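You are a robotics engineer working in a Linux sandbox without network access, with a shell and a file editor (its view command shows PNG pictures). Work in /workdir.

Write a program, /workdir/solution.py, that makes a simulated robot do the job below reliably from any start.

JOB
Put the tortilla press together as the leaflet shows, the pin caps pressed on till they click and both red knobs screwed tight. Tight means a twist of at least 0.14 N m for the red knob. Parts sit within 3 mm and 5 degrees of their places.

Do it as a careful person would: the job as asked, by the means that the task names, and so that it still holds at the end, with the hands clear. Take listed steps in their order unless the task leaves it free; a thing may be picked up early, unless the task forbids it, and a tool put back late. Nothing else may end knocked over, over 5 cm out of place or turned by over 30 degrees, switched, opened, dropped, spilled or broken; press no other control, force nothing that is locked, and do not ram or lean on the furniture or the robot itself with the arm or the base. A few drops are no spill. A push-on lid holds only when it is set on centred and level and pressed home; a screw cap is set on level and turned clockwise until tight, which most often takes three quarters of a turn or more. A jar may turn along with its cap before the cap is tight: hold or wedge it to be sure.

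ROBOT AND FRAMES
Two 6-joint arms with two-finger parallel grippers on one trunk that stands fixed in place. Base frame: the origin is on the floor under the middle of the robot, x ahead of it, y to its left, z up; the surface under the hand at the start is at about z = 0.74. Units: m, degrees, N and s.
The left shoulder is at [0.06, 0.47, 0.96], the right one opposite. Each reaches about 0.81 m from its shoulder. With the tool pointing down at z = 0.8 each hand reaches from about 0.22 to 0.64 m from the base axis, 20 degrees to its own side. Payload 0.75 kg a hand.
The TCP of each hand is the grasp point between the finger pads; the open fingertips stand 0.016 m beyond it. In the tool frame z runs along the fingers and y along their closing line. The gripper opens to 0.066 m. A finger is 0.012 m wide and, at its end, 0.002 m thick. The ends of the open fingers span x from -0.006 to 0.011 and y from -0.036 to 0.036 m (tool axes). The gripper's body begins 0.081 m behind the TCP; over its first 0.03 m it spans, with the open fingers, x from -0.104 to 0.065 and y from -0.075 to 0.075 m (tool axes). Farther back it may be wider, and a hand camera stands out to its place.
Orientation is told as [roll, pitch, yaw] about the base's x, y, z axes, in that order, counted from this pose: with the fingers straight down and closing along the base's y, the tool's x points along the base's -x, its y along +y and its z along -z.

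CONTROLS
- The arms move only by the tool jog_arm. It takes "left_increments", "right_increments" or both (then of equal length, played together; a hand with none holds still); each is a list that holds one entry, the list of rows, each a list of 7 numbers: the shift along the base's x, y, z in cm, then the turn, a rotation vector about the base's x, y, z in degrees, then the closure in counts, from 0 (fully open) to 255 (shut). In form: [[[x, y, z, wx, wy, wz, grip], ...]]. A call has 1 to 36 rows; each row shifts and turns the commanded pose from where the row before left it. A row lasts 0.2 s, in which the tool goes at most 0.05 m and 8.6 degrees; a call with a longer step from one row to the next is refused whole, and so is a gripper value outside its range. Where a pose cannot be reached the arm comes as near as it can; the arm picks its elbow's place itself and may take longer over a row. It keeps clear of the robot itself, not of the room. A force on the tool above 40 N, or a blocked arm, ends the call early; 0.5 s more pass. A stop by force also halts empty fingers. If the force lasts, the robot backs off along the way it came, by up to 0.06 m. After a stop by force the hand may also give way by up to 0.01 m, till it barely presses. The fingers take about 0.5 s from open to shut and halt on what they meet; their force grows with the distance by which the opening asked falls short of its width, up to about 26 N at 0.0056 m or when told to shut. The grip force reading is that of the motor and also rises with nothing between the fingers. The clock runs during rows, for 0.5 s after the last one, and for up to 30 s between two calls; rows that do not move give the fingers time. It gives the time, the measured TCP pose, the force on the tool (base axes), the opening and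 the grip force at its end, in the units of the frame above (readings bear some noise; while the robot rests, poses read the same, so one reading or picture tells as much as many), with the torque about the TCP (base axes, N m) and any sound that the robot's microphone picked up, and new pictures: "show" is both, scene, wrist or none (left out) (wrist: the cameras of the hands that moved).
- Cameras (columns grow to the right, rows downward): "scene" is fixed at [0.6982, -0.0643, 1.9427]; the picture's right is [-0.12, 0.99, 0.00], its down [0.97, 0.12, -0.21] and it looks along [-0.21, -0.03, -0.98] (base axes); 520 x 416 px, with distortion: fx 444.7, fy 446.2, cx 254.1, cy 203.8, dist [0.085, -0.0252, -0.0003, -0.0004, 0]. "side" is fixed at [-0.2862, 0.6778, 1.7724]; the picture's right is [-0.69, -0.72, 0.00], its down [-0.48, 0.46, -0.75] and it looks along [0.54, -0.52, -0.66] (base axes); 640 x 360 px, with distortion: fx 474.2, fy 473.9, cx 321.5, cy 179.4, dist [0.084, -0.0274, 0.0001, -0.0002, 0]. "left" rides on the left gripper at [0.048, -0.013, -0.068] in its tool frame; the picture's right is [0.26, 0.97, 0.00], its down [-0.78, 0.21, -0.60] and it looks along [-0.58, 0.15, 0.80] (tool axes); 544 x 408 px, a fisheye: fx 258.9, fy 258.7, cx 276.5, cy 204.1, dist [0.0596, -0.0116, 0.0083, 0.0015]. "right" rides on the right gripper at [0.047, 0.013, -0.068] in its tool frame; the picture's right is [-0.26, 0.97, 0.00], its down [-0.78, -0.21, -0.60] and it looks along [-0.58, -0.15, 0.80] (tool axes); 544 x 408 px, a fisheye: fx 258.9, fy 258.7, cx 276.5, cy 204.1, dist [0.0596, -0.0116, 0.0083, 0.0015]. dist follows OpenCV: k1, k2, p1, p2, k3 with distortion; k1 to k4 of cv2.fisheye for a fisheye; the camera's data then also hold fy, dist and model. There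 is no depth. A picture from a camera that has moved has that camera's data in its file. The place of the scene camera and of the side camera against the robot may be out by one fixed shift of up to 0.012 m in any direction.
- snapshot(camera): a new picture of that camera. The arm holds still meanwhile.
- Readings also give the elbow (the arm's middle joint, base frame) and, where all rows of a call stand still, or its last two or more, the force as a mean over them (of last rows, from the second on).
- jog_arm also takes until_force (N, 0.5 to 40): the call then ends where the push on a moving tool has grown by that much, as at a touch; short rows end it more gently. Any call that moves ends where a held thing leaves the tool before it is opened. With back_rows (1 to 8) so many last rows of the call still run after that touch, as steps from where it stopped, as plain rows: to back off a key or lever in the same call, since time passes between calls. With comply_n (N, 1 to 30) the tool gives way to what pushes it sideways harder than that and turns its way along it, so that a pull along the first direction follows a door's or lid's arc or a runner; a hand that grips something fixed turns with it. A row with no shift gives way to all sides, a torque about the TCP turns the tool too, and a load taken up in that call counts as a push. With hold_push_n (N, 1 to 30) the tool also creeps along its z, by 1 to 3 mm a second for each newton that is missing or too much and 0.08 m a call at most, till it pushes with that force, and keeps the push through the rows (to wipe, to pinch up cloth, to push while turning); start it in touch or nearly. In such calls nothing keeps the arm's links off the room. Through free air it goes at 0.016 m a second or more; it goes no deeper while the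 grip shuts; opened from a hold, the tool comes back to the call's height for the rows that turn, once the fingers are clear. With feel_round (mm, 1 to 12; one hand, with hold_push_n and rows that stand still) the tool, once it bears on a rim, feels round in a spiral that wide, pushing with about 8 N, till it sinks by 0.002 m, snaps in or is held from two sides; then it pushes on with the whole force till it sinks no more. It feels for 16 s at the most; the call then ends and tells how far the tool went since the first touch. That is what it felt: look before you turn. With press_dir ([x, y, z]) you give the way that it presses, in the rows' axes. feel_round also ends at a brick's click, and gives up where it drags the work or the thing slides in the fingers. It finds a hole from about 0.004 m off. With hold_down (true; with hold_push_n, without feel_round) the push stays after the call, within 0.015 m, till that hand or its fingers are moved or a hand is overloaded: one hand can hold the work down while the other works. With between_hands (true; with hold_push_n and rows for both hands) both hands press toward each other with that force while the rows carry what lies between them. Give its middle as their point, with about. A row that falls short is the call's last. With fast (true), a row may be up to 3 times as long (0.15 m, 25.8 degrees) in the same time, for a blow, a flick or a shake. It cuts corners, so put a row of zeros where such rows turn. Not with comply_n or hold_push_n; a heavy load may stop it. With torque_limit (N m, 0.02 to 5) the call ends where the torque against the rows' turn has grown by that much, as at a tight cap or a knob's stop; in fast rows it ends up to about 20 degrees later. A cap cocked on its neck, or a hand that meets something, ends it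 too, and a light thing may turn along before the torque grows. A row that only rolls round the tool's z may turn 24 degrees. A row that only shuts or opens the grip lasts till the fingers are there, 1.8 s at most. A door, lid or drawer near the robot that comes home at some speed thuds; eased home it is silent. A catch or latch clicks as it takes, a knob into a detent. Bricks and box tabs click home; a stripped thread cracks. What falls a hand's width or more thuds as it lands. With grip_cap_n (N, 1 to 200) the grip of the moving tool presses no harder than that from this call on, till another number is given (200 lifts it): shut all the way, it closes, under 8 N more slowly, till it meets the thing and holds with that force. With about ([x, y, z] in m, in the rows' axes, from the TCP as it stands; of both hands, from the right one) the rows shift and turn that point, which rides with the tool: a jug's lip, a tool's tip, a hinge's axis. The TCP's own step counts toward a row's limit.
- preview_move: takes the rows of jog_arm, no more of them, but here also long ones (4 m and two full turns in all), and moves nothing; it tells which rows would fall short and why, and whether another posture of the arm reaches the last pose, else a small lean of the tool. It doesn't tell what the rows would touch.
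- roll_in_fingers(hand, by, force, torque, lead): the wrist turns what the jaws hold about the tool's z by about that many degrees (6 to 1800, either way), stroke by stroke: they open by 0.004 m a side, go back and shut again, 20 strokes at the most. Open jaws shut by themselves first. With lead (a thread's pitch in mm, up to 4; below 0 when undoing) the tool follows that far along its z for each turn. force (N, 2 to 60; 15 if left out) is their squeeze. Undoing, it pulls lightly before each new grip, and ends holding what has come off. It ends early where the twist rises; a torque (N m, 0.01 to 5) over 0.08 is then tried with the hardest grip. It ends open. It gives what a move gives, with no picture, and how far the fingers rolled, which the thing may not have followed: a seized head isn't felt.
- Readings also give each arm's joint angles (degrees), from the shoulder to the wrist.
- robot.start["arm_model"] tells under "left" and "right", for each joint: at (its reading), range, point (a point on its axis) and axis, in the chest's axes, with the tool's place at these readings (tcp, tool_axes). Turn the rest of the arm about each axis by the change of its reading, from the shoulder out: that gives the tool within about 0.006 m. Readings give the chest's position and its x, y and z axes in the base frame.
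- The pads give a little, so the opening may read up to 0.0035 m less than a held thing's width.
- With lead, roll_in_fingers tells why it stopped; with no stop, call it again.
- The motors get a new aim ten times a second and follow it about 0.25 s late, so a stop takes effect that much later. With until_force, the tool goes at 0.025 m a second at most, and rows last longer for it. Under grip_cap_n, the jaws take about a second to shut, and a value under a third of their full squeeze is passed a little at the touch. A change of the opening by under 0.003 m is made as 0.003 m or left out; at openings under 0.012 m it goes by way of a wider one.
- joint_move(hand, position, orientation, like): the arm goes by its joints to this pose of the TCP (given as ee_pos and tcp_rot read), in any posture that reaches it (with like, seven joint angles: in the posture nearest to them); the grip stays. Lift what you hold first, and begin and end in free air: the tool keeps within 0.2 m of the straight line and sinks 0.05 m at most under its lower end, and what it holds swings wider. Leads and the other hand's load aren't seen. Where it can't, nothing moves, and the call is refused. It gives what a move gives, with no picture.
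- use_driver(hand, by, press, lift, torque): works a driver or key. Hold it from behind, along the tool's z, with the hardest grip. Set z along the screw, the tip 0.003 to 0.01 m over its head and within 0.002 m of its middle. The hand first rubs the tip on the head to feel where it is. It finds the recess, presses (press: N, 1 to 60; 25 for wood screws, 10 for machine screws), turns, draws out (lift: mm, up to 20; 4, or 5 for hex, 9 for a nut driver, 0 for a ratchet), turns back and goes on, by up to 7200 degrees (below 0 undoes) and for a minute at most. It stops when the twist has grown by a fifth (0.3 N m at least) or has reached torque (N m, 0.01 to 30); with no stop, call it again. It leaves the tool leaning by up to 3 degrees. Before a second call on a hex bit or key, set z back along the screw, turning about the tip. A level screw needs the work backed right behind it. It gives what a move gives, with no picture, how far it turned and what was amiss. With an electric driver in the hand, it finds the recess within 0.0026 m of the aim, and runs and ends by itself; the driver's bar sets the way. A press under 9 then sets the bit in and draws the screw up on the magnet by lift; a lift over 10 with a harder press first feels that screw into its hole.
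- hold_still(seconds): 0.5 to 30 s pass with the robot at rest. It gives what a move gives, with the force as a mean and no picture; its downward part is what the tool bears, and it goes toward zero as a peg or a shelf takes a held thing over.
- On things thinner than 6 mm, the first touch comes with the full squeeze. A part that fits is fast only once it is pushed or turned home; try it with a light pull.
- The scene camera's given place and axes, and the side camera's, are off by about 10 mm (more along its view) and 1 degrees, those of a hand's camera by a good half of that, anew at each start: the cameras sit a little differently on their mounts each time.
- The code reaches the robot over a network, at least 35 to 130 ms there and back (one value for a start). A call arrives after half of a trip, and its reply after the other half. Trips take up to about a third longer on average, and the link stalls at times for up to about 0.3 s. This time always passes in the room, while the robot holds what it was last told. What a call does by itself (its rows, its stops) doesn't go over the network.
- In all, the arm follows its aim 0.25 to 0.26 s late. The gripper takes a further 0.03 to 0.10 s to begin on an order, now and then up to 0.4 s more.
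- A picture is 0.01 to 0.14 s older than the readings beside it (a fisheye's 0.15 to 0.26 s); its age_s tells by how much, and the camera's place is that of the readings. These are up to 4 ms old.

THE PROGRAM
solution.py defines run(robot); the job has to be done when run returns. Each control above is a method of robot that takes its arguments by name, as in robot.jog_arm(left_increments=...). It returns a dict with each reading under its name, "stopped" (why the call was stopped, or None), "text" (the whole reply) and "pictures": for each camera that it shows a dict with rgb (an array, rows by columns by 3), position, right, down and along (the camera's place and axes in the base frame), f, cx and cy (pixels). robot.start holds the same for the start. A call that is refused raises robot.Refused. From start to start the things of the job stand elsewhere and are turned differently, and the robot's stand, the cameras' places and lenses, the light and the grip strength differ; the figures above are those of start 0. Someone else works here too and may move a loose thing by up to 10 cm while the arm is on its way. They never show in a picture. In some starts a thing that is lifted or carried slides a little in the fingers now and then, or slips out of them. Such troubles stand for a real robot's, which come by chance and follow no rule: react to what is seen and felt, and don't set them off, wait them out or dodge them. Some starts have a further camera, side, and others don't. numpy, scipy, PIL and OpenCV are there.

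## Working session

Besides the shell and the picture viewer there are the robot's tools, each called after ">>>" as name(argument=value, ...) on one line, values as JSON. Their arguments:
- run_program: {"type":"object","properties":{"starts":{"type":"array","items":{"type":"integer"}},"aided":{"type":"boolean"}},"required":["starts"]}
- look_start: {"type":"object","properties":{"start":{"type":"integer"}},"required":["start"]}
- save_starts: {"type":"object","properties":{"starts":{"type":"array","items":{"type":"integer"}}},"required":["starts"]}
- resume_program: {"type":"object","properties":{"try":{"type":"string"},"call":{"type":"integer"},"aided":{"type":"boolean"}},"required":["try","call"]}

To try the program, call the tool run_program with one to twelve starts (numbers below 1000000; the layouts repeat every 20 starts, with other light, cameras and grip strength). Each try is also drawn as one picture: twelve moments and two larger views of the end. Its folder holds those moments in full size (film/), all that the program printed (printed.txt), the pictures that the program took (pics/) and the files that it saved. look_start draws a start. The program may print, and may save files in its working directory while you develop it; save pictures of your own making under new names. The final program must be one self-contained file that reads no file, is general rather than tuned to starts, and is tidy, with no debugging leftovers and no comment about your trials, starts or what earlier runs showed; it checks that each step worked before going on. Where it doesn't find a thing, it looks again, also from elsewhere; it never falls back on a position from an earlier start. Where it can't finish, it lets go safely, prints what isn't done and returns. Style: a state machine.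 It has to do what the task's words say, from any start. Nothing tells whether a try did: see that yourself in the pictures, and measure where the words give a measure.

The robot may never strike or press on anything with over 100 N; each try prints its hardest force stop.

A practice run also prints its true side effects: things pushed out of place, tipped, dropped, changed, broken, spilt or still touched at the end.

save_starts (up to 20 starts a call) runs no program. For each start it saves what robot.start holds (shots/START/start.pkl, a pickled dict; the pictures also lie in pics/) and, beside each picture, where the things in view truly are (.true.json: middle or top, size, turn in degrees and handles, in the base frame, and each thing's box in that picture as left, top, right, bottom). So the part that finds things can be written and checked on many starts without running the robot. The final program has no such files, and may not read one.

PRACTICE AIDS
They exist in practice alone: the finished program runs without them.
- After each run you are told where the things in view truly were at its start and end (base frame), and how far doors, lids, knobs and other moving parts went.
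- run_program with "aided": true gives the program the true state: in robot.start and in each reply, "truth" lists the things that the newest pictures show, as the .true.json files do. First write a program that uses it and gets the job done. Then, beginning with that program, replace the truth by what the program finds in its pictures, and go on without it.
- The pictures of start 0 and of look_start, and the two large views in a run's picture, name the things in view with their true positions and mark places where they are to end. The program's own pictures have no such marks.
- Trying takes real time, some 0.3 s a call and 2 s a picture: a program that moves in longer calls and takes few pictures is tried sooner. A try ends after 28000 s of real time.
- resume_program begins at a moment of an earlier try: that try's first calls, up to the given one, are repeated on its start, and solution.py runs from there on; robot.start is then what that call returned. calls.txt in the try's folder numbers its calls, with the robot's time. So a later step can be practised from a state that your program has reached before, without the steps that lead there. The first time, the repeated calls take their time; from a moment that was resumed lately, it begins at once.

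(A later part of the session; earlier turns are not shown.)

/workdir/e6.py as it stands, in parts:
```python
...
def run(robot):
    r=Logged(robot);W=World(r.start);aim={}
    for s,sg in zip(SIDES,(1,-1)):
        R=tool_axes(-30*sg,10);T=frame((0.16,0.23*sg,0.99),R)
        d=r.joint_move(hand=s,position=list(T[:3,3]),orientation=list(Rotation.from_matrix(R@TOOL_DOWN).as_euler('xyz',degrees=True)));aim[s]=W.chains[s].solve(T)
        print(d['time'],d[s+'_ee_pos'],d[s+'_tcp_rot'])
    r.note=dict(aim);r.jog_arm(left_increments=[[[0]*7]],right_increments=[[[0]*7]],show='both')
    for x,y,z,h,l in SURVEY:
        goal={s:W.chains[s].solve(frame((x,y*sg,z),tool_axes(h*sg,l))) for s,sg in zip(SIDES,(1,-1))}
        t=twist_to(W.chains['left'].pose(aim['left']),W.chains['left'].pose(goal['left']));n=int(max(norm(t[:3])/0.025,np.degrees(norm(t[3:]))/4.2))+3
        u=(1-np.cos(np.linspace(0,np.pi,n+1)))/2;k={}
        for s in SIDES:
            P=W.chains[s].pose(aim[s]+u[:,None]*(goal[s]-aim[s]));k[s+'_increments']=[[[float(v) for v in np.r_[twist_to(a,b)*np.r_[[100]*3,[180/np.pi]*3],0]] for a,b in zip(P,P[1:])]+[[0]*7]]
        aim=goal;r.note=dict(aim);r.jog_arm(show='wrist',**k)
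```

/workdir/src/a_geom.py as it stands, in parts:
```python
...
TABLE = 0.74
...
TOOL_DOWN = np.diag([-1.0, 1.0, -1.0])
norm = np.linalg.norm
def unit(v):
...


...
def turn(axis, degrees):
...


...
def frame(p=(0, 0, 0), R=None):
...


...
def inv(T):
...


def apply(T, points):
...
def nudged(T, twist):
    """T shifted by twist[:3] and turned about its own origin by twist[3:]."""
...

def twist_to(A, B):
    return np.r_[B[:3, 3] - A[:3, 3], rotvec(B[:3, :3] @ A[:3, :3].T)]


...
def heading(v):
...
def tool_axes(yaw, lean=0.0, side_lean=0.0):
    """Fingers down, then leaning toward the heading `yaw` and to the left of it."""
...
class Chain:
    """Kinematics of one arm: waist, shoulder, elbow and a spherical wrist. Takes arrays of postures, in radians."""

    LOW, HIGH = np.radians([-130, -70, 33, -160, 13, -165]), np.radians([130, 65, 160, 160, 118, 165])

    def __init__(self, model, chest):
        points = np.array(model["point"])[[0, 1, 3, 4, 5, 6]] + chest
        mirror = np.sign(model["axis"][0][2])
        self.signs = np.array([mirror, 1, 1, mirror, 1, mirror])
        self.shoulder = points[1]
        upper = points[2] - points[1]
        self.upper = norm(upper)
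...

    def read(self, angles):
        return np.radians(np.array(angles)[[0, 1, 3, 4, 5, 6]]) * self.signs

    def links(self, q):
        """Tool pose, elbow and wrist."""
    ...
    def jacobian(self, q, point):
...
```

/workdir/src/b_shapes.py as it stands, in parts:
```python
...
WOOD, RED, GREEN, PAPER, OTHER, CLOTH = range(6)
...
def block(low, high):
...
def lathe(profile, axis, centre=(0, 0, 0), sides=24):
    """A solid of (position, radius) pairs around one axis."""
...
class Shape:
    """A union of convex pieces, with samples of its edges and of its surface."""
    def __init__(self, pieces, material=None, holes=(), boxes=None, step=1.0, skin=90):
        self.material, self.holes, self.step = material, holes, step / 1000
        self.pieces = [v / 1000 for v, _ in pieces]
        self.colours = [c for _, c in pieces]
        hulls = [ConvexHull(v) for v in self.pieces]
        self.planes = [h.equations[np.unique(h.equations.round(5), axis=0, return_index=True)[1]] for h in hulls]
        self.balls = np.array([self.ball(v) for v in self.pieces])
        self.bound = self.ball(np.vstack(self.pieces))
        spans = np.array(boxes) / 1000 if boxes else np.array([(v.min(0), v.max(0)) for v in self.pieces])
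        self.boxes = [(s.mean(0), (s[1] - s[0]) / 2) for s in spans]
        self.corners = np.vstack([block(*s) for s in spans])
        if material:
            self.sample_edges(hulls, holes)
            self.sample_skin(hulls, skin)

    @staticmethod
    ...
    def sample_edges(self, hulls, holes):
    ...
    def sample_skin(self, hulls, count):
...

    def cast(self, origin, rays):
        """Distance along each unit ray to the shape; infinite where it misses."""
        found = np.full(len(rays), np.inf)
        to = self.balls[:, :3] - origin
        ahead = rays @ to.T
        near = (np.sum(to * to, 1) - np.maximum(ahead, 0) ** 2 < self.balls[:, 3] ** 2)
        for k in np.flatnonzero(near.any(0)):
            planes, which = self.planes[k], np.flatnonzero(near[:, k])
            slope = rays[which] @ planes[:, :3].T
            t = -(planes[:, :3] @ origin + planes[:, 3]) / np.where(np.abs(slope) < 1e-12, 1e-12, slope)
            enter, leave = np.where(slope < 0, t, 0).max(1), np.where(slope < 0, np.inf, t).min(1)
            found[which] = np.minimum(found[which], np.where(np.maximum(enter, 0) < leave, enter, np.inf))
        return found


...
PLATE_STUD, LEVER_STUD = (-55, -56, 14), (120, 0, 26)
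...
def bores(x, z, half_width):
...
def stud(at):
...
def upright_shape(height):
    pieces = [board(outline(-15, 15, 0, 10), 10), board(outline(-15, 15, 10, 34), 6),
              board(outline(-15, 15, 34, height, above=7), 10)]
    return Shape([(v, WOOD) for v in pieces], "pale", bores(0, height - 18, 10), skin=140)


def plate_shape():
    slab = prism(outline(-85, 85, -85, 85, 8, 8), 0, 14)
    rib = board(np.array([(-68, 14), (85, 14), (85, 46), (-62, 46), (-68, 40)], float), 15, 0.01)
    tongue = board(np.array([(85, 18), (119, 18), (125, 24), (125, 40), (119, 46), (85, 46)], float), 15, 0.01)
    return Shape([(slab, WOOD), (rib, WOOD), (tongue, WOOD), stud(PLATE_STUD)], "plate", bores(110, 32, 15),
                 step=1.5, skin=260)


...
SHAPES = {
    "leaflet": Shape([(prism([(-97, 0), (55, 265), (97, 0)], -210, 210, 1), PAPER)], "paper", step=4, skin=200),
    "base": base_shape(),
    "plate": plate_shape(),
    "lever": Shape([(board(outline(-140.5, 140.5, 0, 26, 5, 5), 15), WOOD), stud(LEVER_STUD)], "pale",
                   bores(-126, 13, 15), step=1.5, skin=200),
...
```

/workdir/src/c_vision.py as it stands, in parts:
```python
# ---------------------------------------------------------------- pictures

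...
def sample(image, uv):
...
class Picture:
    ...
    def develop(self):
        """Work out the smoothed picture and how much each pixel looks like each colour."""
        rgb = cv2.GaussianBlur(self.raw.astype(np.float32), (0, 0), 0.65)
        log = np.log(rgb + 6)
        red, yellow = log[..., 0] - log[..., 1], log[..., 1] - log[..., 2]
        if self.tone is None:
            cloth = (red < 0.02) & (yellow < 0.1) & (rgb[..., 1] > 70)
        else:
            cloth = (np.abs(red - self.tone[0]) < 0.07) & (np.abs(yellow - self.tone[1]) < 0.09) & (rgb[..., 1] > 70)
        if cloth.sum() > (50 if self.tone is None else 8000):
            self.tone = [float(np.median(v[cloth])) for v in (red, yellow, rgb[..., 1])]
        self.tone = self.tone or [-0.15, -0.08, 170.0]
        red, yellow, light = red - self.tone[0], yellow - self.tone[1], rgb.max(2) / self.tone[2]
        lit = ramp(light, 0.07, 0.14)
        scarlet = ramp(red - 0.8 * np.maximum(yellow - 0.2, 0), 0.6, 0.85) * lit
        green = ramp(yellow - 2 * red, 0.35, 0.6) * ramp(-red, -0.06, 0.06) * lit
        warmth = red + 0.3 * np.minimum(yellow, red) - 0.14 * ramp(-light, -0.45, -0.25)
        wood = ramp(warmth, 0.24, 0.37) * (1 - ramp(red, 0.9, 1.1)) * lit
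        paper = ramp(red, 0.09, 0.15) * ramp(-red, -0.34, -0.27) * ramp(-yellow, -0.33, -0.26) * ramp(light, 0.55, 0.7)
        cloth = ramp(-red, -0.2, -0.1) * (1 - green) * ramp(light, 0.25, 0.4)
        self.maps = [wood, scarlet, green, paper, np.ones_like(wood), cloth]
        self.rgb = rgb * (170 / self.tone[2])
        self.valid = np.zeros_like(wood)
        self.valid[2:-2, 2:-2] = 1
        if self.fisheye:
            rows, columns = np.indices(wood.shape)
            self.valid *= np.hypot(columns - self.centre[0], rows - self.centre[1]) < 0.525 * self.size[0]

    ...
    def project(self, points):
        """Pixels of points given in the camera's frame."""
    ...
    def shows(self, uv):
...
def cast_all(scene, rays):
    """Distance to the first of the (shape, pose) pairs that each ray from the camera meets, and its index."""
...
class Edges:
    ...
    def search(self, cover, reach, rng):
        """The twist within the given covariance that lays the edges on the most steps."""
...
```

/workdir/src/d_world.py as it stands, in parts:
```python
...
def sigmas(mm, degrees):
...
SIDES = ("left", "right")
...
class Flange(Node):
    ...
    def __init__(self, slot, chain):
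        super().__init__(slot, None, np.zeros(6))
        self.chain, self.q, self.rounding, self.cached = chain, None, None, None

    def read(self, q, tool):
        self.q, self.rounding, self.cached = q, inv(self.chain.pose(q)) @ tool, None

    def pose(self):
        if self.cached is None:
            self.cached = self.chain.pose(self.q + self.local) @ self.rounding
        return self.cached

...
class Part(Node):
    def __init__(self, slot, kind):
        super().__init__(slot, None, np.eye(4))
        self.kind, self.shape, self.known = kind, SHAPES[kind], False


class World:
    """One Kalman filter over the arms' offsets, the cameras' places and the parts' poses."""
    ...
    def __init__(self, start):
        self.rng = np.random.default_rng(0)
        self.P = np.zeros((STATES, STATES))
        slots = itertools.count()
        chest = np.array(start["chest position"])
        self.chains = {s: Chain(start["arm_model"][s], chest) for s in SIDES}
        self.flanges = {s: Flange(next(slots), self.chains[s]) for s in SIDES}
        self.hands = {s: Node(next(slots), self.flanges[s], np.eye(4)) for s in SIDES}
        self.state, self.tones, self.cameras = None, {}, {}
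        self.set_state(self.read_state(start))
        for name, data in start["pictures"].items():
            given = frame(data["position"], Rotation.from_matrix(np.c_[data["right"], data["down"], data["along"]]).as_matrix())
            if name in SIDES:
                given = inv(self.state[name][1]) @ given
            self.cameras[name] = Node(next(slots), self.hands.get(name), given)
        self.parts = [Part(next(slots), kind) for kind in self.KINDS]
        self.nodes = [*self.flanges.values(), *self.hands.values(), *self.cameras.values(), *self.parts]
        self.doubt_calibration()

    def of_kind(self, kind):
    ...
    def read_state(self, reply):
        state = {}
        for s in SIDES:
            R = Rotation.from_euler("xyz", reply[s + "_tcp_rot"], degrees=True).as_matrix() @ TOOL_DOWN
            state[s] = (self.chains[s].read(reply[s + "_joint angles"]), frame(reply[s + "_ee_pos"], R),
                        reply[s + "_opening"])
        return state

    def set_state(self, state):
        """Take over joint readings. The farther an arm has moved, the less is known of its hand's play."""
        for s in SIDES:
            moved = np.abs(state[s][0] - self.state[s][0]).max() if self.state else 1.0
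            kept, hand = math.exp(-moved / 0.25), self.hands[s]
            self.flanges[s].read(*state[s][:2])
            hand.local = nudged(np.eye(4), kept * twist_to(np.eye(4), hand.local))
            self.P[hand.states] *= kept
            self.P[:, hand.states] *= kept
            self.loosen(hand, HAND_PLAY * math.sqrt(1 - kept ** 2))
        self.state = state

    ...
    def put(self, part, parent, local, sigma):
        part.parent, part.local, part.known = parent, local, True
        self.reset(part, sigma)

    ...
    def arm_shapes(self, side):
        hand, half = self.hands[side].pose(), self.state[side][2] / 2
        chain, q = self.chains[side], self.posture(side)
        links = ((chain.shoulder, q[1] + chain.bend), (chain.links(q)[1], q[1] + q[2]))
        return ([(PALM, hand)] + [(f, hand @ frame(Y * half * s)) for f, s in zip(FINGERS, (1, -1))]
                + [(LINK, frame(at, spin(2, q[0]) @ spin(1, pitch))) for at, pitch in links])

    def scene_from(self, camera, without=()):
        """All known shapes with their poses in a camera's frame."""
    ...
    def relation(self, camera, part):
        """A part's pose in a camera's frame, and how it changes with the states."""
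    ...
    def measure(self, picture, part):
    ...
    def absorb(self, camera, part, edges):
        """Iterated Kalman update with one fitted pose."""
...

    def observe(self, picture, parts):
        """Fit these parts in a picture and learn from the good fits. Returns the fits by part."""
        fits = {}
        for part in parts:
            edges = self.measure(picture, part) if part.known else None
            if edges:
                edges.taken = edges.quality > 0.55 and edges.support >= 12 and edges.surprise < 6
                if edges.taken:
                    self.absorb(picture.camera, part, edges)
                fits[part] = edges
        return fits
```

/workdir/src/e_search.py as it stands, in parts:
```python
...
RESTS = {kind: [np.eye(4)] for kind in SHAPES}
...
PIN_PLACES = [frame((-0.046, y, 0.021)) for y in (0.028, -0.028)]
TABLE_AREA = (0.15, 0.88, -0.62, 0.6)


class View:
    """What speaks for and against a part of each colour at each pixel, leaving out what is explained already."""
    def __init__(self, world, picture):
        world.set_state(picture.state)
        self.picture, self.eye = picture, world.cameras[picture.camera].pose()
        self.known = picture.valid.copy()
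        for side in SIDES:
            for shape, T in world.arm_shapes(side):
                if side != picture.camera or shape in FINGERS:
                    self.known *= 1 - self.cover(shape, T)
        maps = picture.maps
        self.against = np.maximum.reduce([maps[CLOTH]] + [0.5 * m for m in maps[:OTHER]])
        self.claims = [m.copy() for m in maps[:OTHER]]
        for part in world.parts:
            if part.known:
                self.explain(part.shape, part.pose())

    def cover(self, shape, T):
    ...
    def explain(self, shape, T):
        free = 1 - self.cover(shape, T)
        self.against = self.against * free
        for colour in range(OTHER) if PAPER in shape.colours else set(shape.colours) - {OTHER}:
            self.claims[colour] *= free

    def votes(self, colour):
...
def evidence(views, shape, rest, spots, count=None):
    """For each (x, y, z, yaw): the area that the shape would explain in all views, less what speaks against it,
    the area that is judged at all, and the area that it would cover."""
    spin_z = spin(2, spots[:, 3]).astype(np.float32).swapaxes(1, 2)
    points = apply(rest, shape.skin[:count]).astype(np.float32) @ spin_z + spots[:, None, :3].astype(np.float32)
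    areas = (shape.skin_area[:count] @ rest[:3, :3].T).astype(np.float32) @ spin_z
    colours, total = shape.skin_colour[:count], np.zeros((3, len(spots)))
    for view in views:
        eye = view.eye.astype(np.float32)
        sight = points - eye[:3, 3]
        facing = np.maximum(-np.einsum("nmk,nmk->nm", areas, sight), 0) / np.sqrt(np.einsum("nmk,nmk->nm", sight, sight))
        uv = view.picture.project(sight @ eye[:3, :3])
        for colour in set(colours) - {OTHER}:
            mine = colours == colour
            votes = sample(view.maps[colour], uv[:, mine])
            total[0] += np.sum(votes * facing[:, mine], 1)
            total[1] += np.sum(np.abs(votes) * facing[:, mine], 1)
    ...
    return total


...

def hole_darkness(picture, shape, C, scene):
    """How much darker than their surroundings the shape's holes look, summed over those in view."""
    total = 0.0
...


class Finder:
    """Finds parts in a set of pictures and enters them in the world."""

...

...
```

View /workdir/v/a.png

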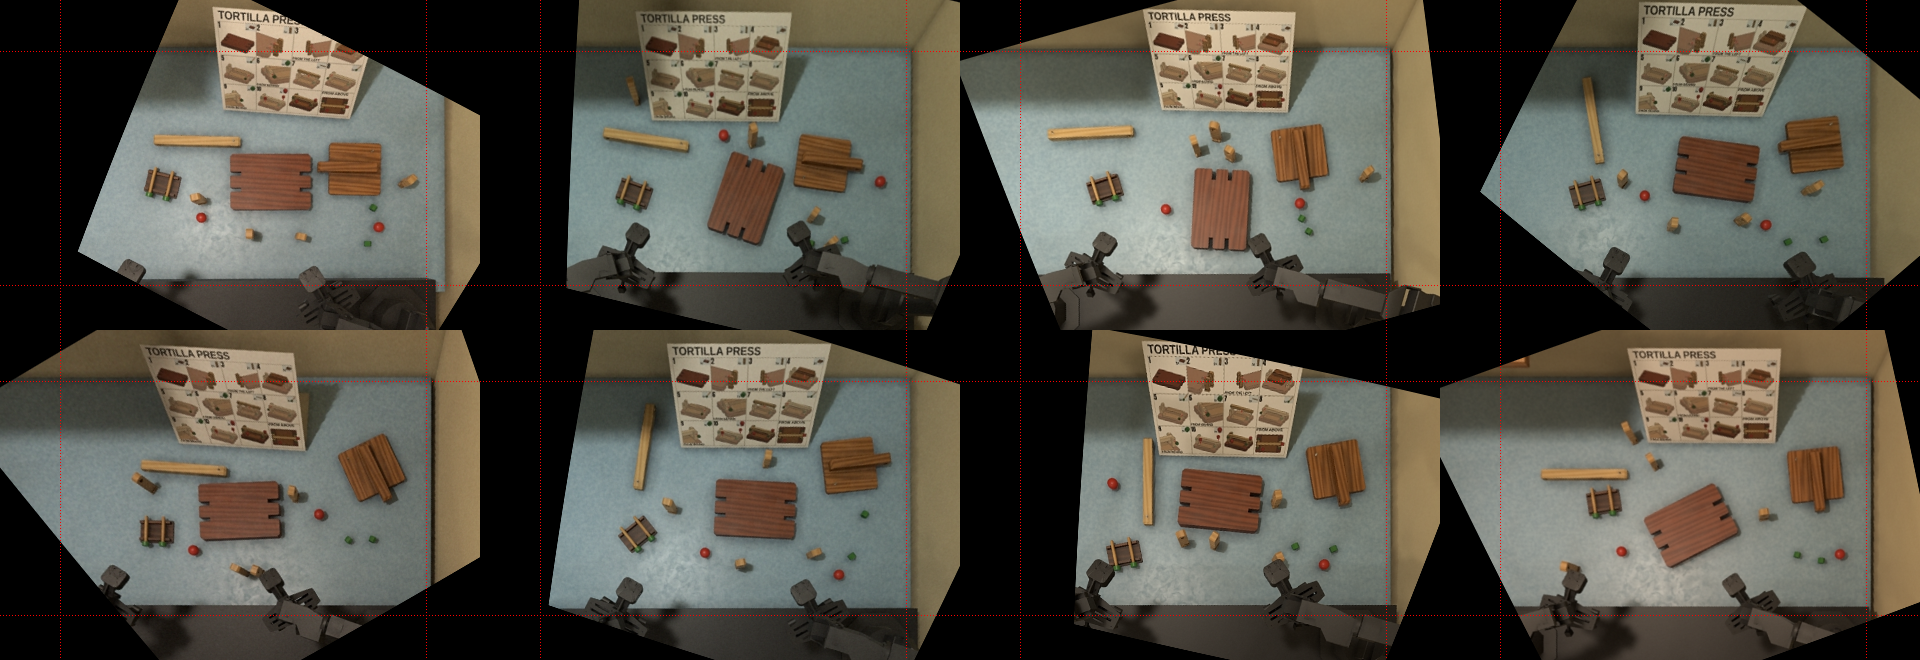

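```bash
cd /workdir
python3 - <<'E'
import re
def sub(f,a,b,n=1):
    s=open(f).read();assert a in s,(f,a);open(f,'w').write(s.replace(a,b) if n==0 else s.replace(a,b,n))
g='/workdir/src/a_geom.py'
sub(g,"np.radians([-130, -70, 33, -160, 13, -165])","np.radians([-130, -70, 24, -160, 12, -165])")
sub(g,'''    def read(self, angles):
        return np.radians(np.array(angles)[[0, 1, 3, 4, 5, 6]]) * self.signs
''','''    def read(self, angles, tool):
        """The posture that best agrees with the rounded readings of the joints and of the tool."""
        q = np.radians(np.array(angles)[[0, 1, 3, 4, 5, 6]]) * self.signs
        weights = np.array([6, 6, 6, 1, 1, 1])
        J = self.jacobian(q, tool[:3, 3]) * weights[:, None]
        return q + np.linalg.solve(J.T @ J + np.eye(6), J.T @ (twist_to(self.pose(q), tool) * weights))
''')
w='/workdir/src/d_world.py'
sub(w,'''self.chain, self.q, self.rounding, self.cached = chain, None, None, None

    def read(self, q, tool):
        self.q, self.rounding, self.cached = q, inv(self.chain.pose(q)) @ tool, None
''','''self.chain, self.q, self.cached = chain, None, None

    def read(self, q):
        self.q, self.cached = q, None
''')
sub(w,"self.chain.pose(self.q + self.local) @ self.rounding","self.chain.pose(self.q + self.local)")
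sub(w,'''state[s] = (self.chains[s].read(reply[s + "_joint angles"]), frame(reply[s + "_ee_pos"], R),
                        reply[s + "_opening"])''','''state[s] = (self.chains[s].read(reply[s + "_joint angles"], frame(reply[s + "_ee_pos"], R)),
                        reply[s + "_opening"])''')
sub(w,"read(*state[s][:2])","read(state[s][0])")
sub(w,"inv(self.state[name][1]) @ given","inv(self.flanges[name].pose()) @ given")
sub(w,"self.state[side][2] / 2","self.state[side][1] / 2")
sub(w,'''            given = frame(data["position"], Rotation.from_matrix(np.c_[data["right"], data["down"], data["along"]]).as_matrix())
''','''            axes = Rotation.from_matrix(np.c_[data["right"], data["down"], data["along"]])
            given = frame(data["position"], axes.as_matrix())
''')
sub(w,'''self.kind, self.shape, self.known = kind, SHAPES[kind], False
''','''self.kind, self.shape, self.known = kind, SHAPES[kind], False
        self.doubt, self.certainty = 0, 0.0
''')
sub(w,"part.parent, part.local, part.known = parent, local, True","part.parent, part.local, part.known, part.doubt = parent, local, True, 0")
sub(w,'''                if edges.taken:
                    self.absorb(picture.camera, part, edges)
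''','''                if edges.taken:
                    self.absorb(picture.camera, part, edges)
                    part.doubt = 0
                elif edges.support >= 10 and edges.quality < 0.4:
                    part.doubt += 1
''')
sub(w,"edges.support >= 12 and","edges.support >= 10 and")
b='/workdir/src/b_shapes.py'
sub(b,'''        self.corners = np.vstack([block(*s) for s in spans])
        if material:
            self.sample_edges(hulls, holes)
            self.sample_skin(hulls, skin)
''','''        self.boxed = boxes is not None or all(len(p) < 20 for p in self.planes) and material != "paper"
        if material:
            self.sample_edges(hulls, holes)
            self.sample_skin(hulls, skin)
            self.points = np.vstack([self.skin, self.P[self.rank < 150 / len(self.P)]])
''')
sub(b,'''    def cast(self, origin, rays):''','''    def distance(self, points):
        """Signed distance of points from the shape, on the safe side."""
        if not self.boxed:
            return np.min([(points @ p[:, :3].T + p[:, 3]).max(1) for p in self.planes], 0)
        gaps = [np.abs(points - centre) - half for centre, half in self.boxes]
        return np.min([norm(np.maximum(g, 0), axis=1) + np.minimum(g.max(1), 0) for g in gaps], 0)

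    def cast(self, origin, rays):''')
sub(b,'''"pale", bores(0, height - 18, 10), skin=140)''','''"pale", bores(0, height - 18, 10), skin=140,
                 boxes=[((-15, -10, 0), (15, 10, height))])''')
sub(b,'''                 step=1.5, skin=260)''','''                 boxes=[(v.min(0), v.max(0)) for v in (slab, rib, tongue, stud(PLATE_STUD)[0])], step=1.5, skin=260)''')
e='/workdir/src/e_search.py'
sub(e,"TABLE_AREA = (0.15, 0.88, -0.62, 0.6)\n",'''TABLE_AREA = (0.18, 0.9, -0.62, 0.6)
TABLE_TOP = Shape([(block((x, y, -1), (x + 195, y + 230, 0)), OTHER)
                   for x in range(160, 930, 195) for y in range(-630, 700, 230)])
''')
sub(e,"self.known = picture.valid.copy()","self.known = picture.valid * self.cover(TABLE_TOP, frame(Z * TABLE))")
sub(e,"set(shape.colours) - {OTHER}:\n            self.claims","{WOOD, *shape.colours} - {OTHER}:\n            self.claims")
s=open(e).read()
s=s[:s.index("def hole_darkness")]+'''def mark_contrast(picture, shape, C, scene):
    """How clearly the shape's holes look dark and its studs grey, summed over those in view."""
    total = 0.0
    marks = [(centre, normal, 2.8, 9.0, True) for centre, normal, _, _ in shape.holes]
    marks += [(np.append(v.mean(0)[:2], v[:, 2].min() + 0.002) * 1000, Z, 1.0, 8.0, False)
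              for v, colour in zip(shape.pieces, shape.colours) if colour == OTHER]
    for centre, normal, inner, outer, hole in marks:
        ring = unit(lathe([(0, 1)], int(np.argmax(np.abs(normal))), sides=8))
        points = apply(C, (centre + np.vstack([ring * inner, ring * outer])) / 1000)
        far, uv = norm(points, axis=1), picture.project(points)
        facing = -unit(points[0]) @ C[:3, :3] @ normal
        pixels = picture.focal[0] * (0.007 * facing if hole else 0.004) / far[0]
        if pixels > 2 and picture.shows(uv).all() and (cast_all(scene, unit(points))[0] > far - 0.003).all():
            rgb = sample(picture.rgb, uv[None])[0] + 10
            value = rgb.max(1) if hole else rgb[:, 0] / rgb[:, 2]
            total += min(pixels / 5, 1) * (1 - value[:8].mean() / np.median(value[8:]))
    return total


class Finder:
    """Finds parts in a set of pictures and enters them in the world."""

    TURNS = {"plate": (0, 90, 180, 270), "tall": (0, 45, 90, 135), "short": (0, 45, 90, 135), "cap": (0, 90, 180, 270)}

    def __init__(self, world, pictures):
        self.world, self.pictures, self.now = world, pictures, world.state
        for picture in pictures:
            picture.develop()
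        self.renew()

    def renew(self):
        self.views = [View(self.world, p) for p in self.pictures]
        self.world.set_state(self.now)

    def each_picture(self):
        for picture in self.pictures:
            self.world.set_state(picture.state)
            yield picture
        self.world.set_state(self.now)

    def floor(self, xy, below):
        """Height of what a loose part would rest on: the table, or one of the broad parts below."""
        height = np.full(xy.shape[:-1], TABLE)
        for part in below:
            T, (centre, half) = part.pose(), part.shape.boxes[0]
            over = np.all(np.abs((xy - T[:2, 3]) @ T[:2, :2]) < (0.13 if part.kind == "base" else half[0], half[1]), -1)
            height = np.where(over, np.maximum(height, T[2, 3] + centre[2] + half[2]), height)
        return height

    def candidate(self, kind, area=TABLE_AREA, fallen=False):
        below = [p for p in self.world.parts if fallen and p.known and p.kind in ("base", "plate")]
        T, score, purity, seen = search(self.views, SHAPES[kind], RESTS[kind][:None if fallen else 1], area,
                                        lambda xy: self.floor(xy, below), self.world.rng)
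        note("candidate", kind, None if T is None else T[:3, 3], "%.4f %.2f %.2f" % (score, purity, seen))  #D
        return (T, score) if purity > 0.6 and seen > 0.45 else (None, 0.0)

    def judge(self, part, T):
        """How well the part's edges, and its holes and studs, would agree with all the pictures at the pose T."""
        world, total = self.world, np.zeros(2)
        turning = float(np.clip(0.5 / part.shape.bound[3], 3, 10))
        world.put(part, None, T, sigmas((3, 3, 0.4), (0.3, 0.3, 0.01 if part.kind == "knob" else turning)))
        for picture in self.each_picture():
            edges = world.measure(picture, part)
            if edges:
                total += (np.sum((edges.good - 0.5) * edges.seen * np.where(edges.strong, 1, 0.5)),
                          mark_contrast(picture, part.shape, edges.pose, world.scene_from(picture.camera, [part])))
        part.known = False
        return total

    def enter(self, parts, T):
        """Enter whichever of the parts fits best near the pose T, turned the likeliest way."""
        options = []
        for part in parts:
            middle = apply(T, part.shape.bound[:3] * (part.kind != "plate"))
            options += [(part, turned(T, Z, a, middle)) for a in self.TURNS.get(part.kind, (0,))]
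        part, T = max(options, key=lambda option: self.judge(*option) @ (1, 40))
        self.judge(part, T)
        part.known = True
        self.refine([part])
        if part.kind in ("lever", "cap"):
            part.certainty = 0.0
            for picture in self.each_picture():
                self.world.check_direction(picture, part)
        for view in self.views:
            view.explain(part.shape, part.pose())
        return part

    def refine(self, parts):
        for picture in self.each_picture():
            self.world.observe(picture, parts)

    def find(self, kinds, area=TABLE_AREA, fallen=False):
        """Find as many of the missing parts of these look-alike kinds as the pictures show."""
        while True:
            missing = list({p.kind: p for p in self.world.parts if p.kind in kinds and not p.known}.values())
            T = max([self.candidate(p.kind, area, fallen) for p in missing], key=lambda c: c[1], default=[None])[0]
            if T is None:
                return
            self.enter(missing, T)

    def find_pins_on_rest(self):
        rest = self.world.of_kind("rest")[0]
        for pin in self.world.of_kind("pin"):
            if rest.known and not pin.known:
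                places = [rest.pose() @ frame(R=turn(Z, a)) @ place for a in (0, 180) for place in PIN_PLACES]
                for view in self.views:
                    view.maps = {GREEN: view.votes(GREEN), WOOD: np.zeros_like(view.known)}
                spots = np.array([(*T[:3, 3], math.radians(heading(T[:3, 0]))) for T in places])
                score, judged, _ = evidence(self.views, pin.shape, np.eye(4), spots)
                if score.max() > 1e-4 and score.max() > 0.3 * judged[np.argmax(score)]:
                    self.enter([pin], places[np.argmax(score)])

    def find_all(self, area=TABLE_AREA, fallen=False):
        for kinds in ("leaflet", "base", "plate", "lever", "rest", "knob", "cap", "pin", "tall short"):
            if kinds == "pin":
                self.find_pins_on_rest()
            self.find(kinds.split(), area, fallen)


'''
# mark_contrast belongs with the pictures
i,j=s.index("def mark_contrast"),s.index("class Finder")
mc=s[i:j];open(e,'w').write(s[:i]+s[j:]);open('/workdir/src/c_vision.py','a').write(mc)
sub(w,'''    def observe(self, picture, parts):''','''    def check_direction(self, picture, part):
        """Gather what the holes and studs tell about which end is which; turn the part round if it is wrong."""
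        flip = frame(R=turn(Z, 180))
        C, scene = self.relation(picture.camera, part)[0], self.scene_from(picture.camera, [part])
        part.certainty += mark_contrast(picture, part.shape, C, scene)
        part.certainty -= mark_contrast(picture, part.shape, C @ flip, scene)
        if part.certainty < 0:
            part.local, part.certainty = part.local @ flip, -part.certainty

    def observe(self, picture, parts):''')
sub(g,'''def twist_to(A, B):''','''def turned(T, axis, degrees, centre):
    """T turned about the line through `centre` along `axis`."""
    R = turn(axis, degrees)
    return frame(centre - R @ centre, R) @ T


def twist_to(A, B):''')
sub('/workdir/src/c_vision.py','''each colour."""
        rgb =''','''each colour."""
        if self.maps:
            return
        rgb =''')
E
cat > src/f_motion.py <<'E'
# ---------------------------------------------------------------- moving the arms

FULL_OPENING = 0.066
STAND = Shape([(block((-400, -700, -50), (195, 700, 45)), OTHER)])
WALL_X, WALL_Y = 0.93, -0.625


class Trouble(Exception):
    """A step didn't work; the state machine takes stock and tries again."""


class Lost(Trouble):
    """A part isn't where it was taken to be."""


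def finger_points():
    points = []
    for z in (16, 11, 5, -2, -10, -19, -29, -40, -50, -62, -75):
        back = 16 - z
        low, high = max(-3 - 0.36 * back, -27), min(7.5 + 0.25 * back, 21) + 7 * (-56 < z < -38)
        points += itertools.product(np.linspace(low, high, 3), (0.07 * max(-z, 0), min(2.3 + 0.4 * back, 27)), [z])
    return np.array(points) / 1000


FINGER_POINTS = finger_points()
BODY_BALLS = np.array([(x, y, -89, 18) for x in (-9, 7) for y in range(-63, 64, 18)]
                      + [(-8, 0, z, 36) for z in range(-115, -210, -30)]
                      + [(x, y, -81, 18) for x in (32, 51) for y in (-12, 12)]
                      + [(x, y, z, 24) for x, z in ((-88, -113), (-82, -124), (-55, -122)) for y in (-12, 12)]) / 1000


def gripper_balls(opening):
    fingers = np.vstack([(FINGER_POINTS + Y * opening / 2) * (1, side, 1) for side in (1, -1)])
    return np.vstack([np.c_[fingers, np.zeros(len(fingers))], BODY_BALLS])


def carried(T, points):
    """Points in each of an array of frames."""
    return points @ T[..., :3, :3].swapaxes(-1, -2) + T[..., None, :3, 3]


class Obstacles:
    """Everything that one arm has to keep clear of."""

    def __init__(self, world, side, ignore=(), other_arm=True, extra=()):
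        self.chain, other = world.chains[side], SIDES[side == "left"]
        hands = [world.hands[s] for s in ([side] if other_arm else SIDES)]
        self.solids = [(p.shape, p.pose()) for p in world.parts if p.known and p.parent not in hands and p not in ignore]
        self.solids += [(STAND, frame(Z * TABLE)), *extra] + world.arm_shapes(other) * other_arm

    def of_points(self, points, radii=0.0, table=True):
        """Least clearance, up to 5 cm, in each row of an array of points."""
        gap = np.minimum(np.minimum(WALL_X - points[..., 0], points[..., 1] - WALL_Y), 0.09)
        if table:
            gap = np.minimum(gap, points[..., 2] - TABLE)
        low, high = points.min((0, 1)), points.max((0, 1))
        for shape, T in self.solids:
            centre, reach = apply(T, shape.bound[:3]), shape.bound[3] + 0.07
            if norm(centre - np.clip(centre, low, high)) < reach:
                apart = points - centre
                near = np.einsum("nmk,nmk->nm", apart, apart) < reach ** 2
                gap[near] = np.minimum(gap[near], shape.distance((points[near] - T[:3, 3]) @ T[:3, :3]))
        return np.minimum((gap - radii).min(1), 0.05)

    def of_arm(self, q, opening, load=None):
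        """Clearance of the arm in each of the postures, with the points of a load in the tool's frame."""
        T, elbow, wrist = self.chain.links(q)
        balls = gripper_balls(opening)
        if load is not None:
            balls = np.vstack([balls, np.c_[load, np.zeros(len(load))]])
        forearm = wrist[:, None] + np.linspace(0.12, 1, 7)[:, None] * (elbow - wrist)[:, None]
        return self.of_points(np.hstack([carried(T, balls[:, :3]), forearm]), np.r_[balls[:, 3], [0.036] * 7])


def eased(count):
    return (1 - np.cos(np.linspace(0, math.pi, count + 1)[1:])) / 2


class Arm:
    """Moves one arm in joint space, making up for the sag and the friction of its joints."""

    SAG = np.radians([0, 0.9, 0.35, 0, 0.15, -0.1])
    SLACK = np.radians([0.14, 0.6, 0.3, 0.15, 0.2, 0.15])

    def __init__(self, rig, side):
        self.rig, self.world, self.side = rig, rig.world, side
        self.chain, self.node, self.flange = (d[side] for d in (rig.world.chains, rig.world.hands, rig.world.flanges))
        self.sign = 1 if side == "left" else -1
        self.opening, self.held = FULL_OPENING, None
        self.home = frame((0.16, 0.3 * self.sign, 0.99), tool_axes(-35 * self.sign, 10))
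        self.restart(self.flange.q)

    def restart(self, aim):
        """The robot has set the commanded pose to this posture."""
        self.aim, self.meant, self.lag, self.play = aim, aim + self.SAG, self.SAG, np.zeros(6)

    def take_stock(self):
        """In free air, what the arm falls short by is its own lag."""
        self.meant = self.flange.q
        self.lag = self.meant - self.aim + self.SLACK * self.play

    def pose(self):
        return self.node.pose()

    def posture(self):
        return self.world.posture(self.side)

    def intended(self):
        return self.chain.pose(self.meant + self.flange.local) @ self.node.local

    def solve(self, T):
        return self.chain.solve(T @ inv(self.node.local))

    def width(self):
        return self.world.state[self.side][1]

    def load(self):
        return apply(self.held.local, self.held.shape.points) if self.held else None

    def row(self, twist=np.zeros(6)):
        closure = round(255 * (1 - min(self.opening / FULL_OPENING, 1)))
        return [float(v) for v in np.r_[twist[:3] * 100, np.degrees(twist[3:])]] + [closure]

    def rows(self, path):
        rows = []
        for q in np.array(path) - self.flange.local:
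            self.play = np.clip(self.play + (q - self.meant) / 6e-4, -1, 1)
            aim = q - self.lag + self.SLACK * self.play
            aim[2] = max(aim[2], self.chain.bend + 0.1)
            twist = twist_to(self.chain.pose(self.aim), self.chain.pose(aim))
            count = math.ceil(max(norm(twist[:3]) / 0.048, norm(twist[3:]) / 0.145, 1))
            rows += [self.row(twist / count)] * count
            self.aim, self.meant = aim, q
        return rows

    def follow(self, path, free=True, **options):
        self.rig.play({self: self.rows(path)}, free, **options)

    def straight(self, T, step=0.012):
        """Postures along the straight way from where the arm is meant to be to the pose T."""
        start = self.intended()
        twist = twist_to(start, T)
        count = math.ceil(max(1.5 * norm(twist[:3]) / step, norm(twist[3:]) / (6 * step), 1))
        path = self.solve(np.array([nudged(start, twist * u) for u in eased(count)]))
        jumps = np.diff(np.vstack([self.meant + self.flange.local, path]), axis=0)
        if self.chain.margin(path).min() < -6 or np.abs(jumps).max() > 0.8:
            raise Trouble(f"the {self.side} hand can't reach along its way")
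        return path

    def line(self, T, step=0.012, free=True, **options):
        self.follow(self.straight(T, step), free, **options)

    def error(self, T, point=np.zeros(3)):
        return norm(apply(T, point) - apply(self.pose(), point)) + 0.04 * norm(twist_to(self.pose(), T)[3:])

    def settle(self, T, tolerance=0.001, point=np.zeros(3), tries=4):
        """Correct until a point in the tool's frame is where the pose T puts it."""
        for _ in range(tries):
            if self.error(T, point) < tolerance:
                break
            if self.error(T, point) > 0.03:
                raise Trouble(f"the {self.side} hand is held up")
            self.line(T)
        note("settled", self.side, _, "%.1f" % (self.error(T, point) * 1000))  #D

    def between(self, a, b):
        """Postures along the straight way in joint space, at a pace that suits the load."""
        T = self.chain.pose(np.linspace(a, b, 6))
        moves = np.array([twist_to(A, B) for A, B in zip(T, T[1:])])
        pace = 0.8 if self.held else 1.0
        size = max(norm(moves[:, :3], axis=1).max() / 0.04, norm(moves[:, 3:], axis=1).max() / 0.13) * 5
        return a + eased(math.ceil(1.4 * max(size, np.abs(b - a).max() / 0.2) / pace) + 1)[:, None] * (b - a)

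    def raised(self, q, height):
        """A posture like q with the wrist at least that high, and drawn in where it wouldn't reach."""
        T = self.chain.pose(q)
        T[2, 3] = max(T[2, 3], TABLE + height)
        wrist = T[:3, 3] - T[:3, 2] * self.chain.hand - self.chain.shoulder
        longest = math.sqrt(max(0.595 ** 2 - wrist[2] ** 2, 0.01))
        T[:2, 3] -= wrist[:2] * max(0, 1 - longest / norm(wrist[:2]))
        return np.clip(self.chain.solve(T), self.chain.LOW, self.chain.HIGH)

    def route(self, goal, opening):
        """A way in joint space that keeps clear of everything, or None."""
        start, obstacles, load = self.posture(), Obstacles(self.world, self.side), self.load()
        ends = obstacles.of_arm(np.array([start, goal]), opening, load)
        ways = [[]] + [[self.raised(start, h), self.raised(goal, h)] for h in (0.1, 0.14, 0.18, 0.22, 0.26, 0.31)]
        for _ in range(40):
            height, noise = self.world.rng.uniform(0.12, 0.32), self.world.rng.normal(size=6) * 0.3
            ways.append([self.raised(q, height) for q in (start, (start + goal) / 2 + noise, goal)])
        for margin, vias in itertools.product((0.022, 0.008), ways):
            stops = [start, *vias, goal]
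            legs = [self.between(a, b) for a, b in zip(stops, stops[1:]) if np.abs(a - b).max() > 1e-3]
            path = np.vstack([[start], *legs, [goal]])
            probe = np.vstack([path, (path[1:] + path[:-1]) / 2])
            tips = self.chain.pose(probe)[:, :3, 3]
            needed = np.min([gap - 0.001 + 0.15 * np.maximum(norm(tips - tip, axis=1) - 0.02, 0)
                             for gap, tip in zip(ends, tips[[0, len(path) - 1]])], 0)
            if np.all(obstacles.of_arm(probe, opening, load) > np.minimum(needed, margin)):
                return path[1:]
        return None

    def travel(self, T, opening=None):
        """Go to the pose T by a clear way; an empty hand takes the given opening."""
        if opening is not None and not self.held:
            self.opening = opening
        path = self.route(self.solve(T), max(self.width(), self.opening))
        if path is None:
            raise Trouble(f"no clear way for the {self.side} hand")
        self.follow(path)

    def park(self):
        if self.error(self.home) > 0.03:
            self.travel(self.home, FULL_OPENING)

    def grip(self, opening):
        self.opening = opening
        self.rig.play({self: [self.row()] * 3}, free=False)


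class Rig:
    """The link to the robot: every call's readings and pictures go into the world."""

    def __init__(self, robot):
        self.robot, self.world, self.reply = robot, World(robot.start), robot.start
        self.arms = {s: Arm(self, s) for s in SIDES}
        self.heard = ""

    def call(self, name, **arguments):
        try:
            self.reply = getattr(self.robot, name)(**arguments)
        except self.robot.Refused as refusal:
            raise Trouble(f"the robot refused {name}: {refusal}")
        self.world.set_state(self.world.read_state(self.reply))
        self.heard += str(self.reply.get("sound") or "")
        return self.reply

    def play(self, rows, free=True, **options):
        """Play rows for one arm or both."""
        count = max(len(r) for r in rows.values())
        rows = {arm: r + [arm.row()] * (count - len(r)) for arm, r in rows.items()}
        for first in range(0, count, 36):
            batch = {arm.side + "_increments": [r[first:first + 36]] for arm, r in rows.items()}
            stopped = self.call("jog_arm", **batch, **options)["stopped"]
            if stopped:
                for arm in rows:
                    arm.restart(arm.flange.q)
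                    arm.take_stock()
                raise Trouble(stopped)
        if free:
            for arm in rows:
                arm.take_stock()

    def unfold(self):
        """Bring both arms home by their joints, which also makes their commanded poses known."""
        for arm in self.arms.values():
            angles = Rotation.from_matrix(arm.home[:3, :3] @ TOOL_DOWN).as_euler("xyz", degrees=True)
            self.call("joint_move", hand=arm.side, position=arm.home[:3, 3].tolist(), orientation=angles.tolist())
            arm.restart(arm.chain.solve(arm.home))
            arm.take_stock()

    def shoot(self, *cameras):
        """New pictures, taken with the arms at rest."""
        arms = [self.arms[c] for c in cameras if c in SIDES]
        found = {}
        if arms:
            self.play({arm: [arm.row()] for arm in arms}, free=False, show="wrist")
            found.update(self.reply["pictures"])
        for camera in cameras:
            if camera not in found:
                found.update(self.robot.snapshot(camera=camera)["pictures"])
        return [self.world.picture(camera, found[camera]) for camera in cameras]


E
```

```text
(no output)
```

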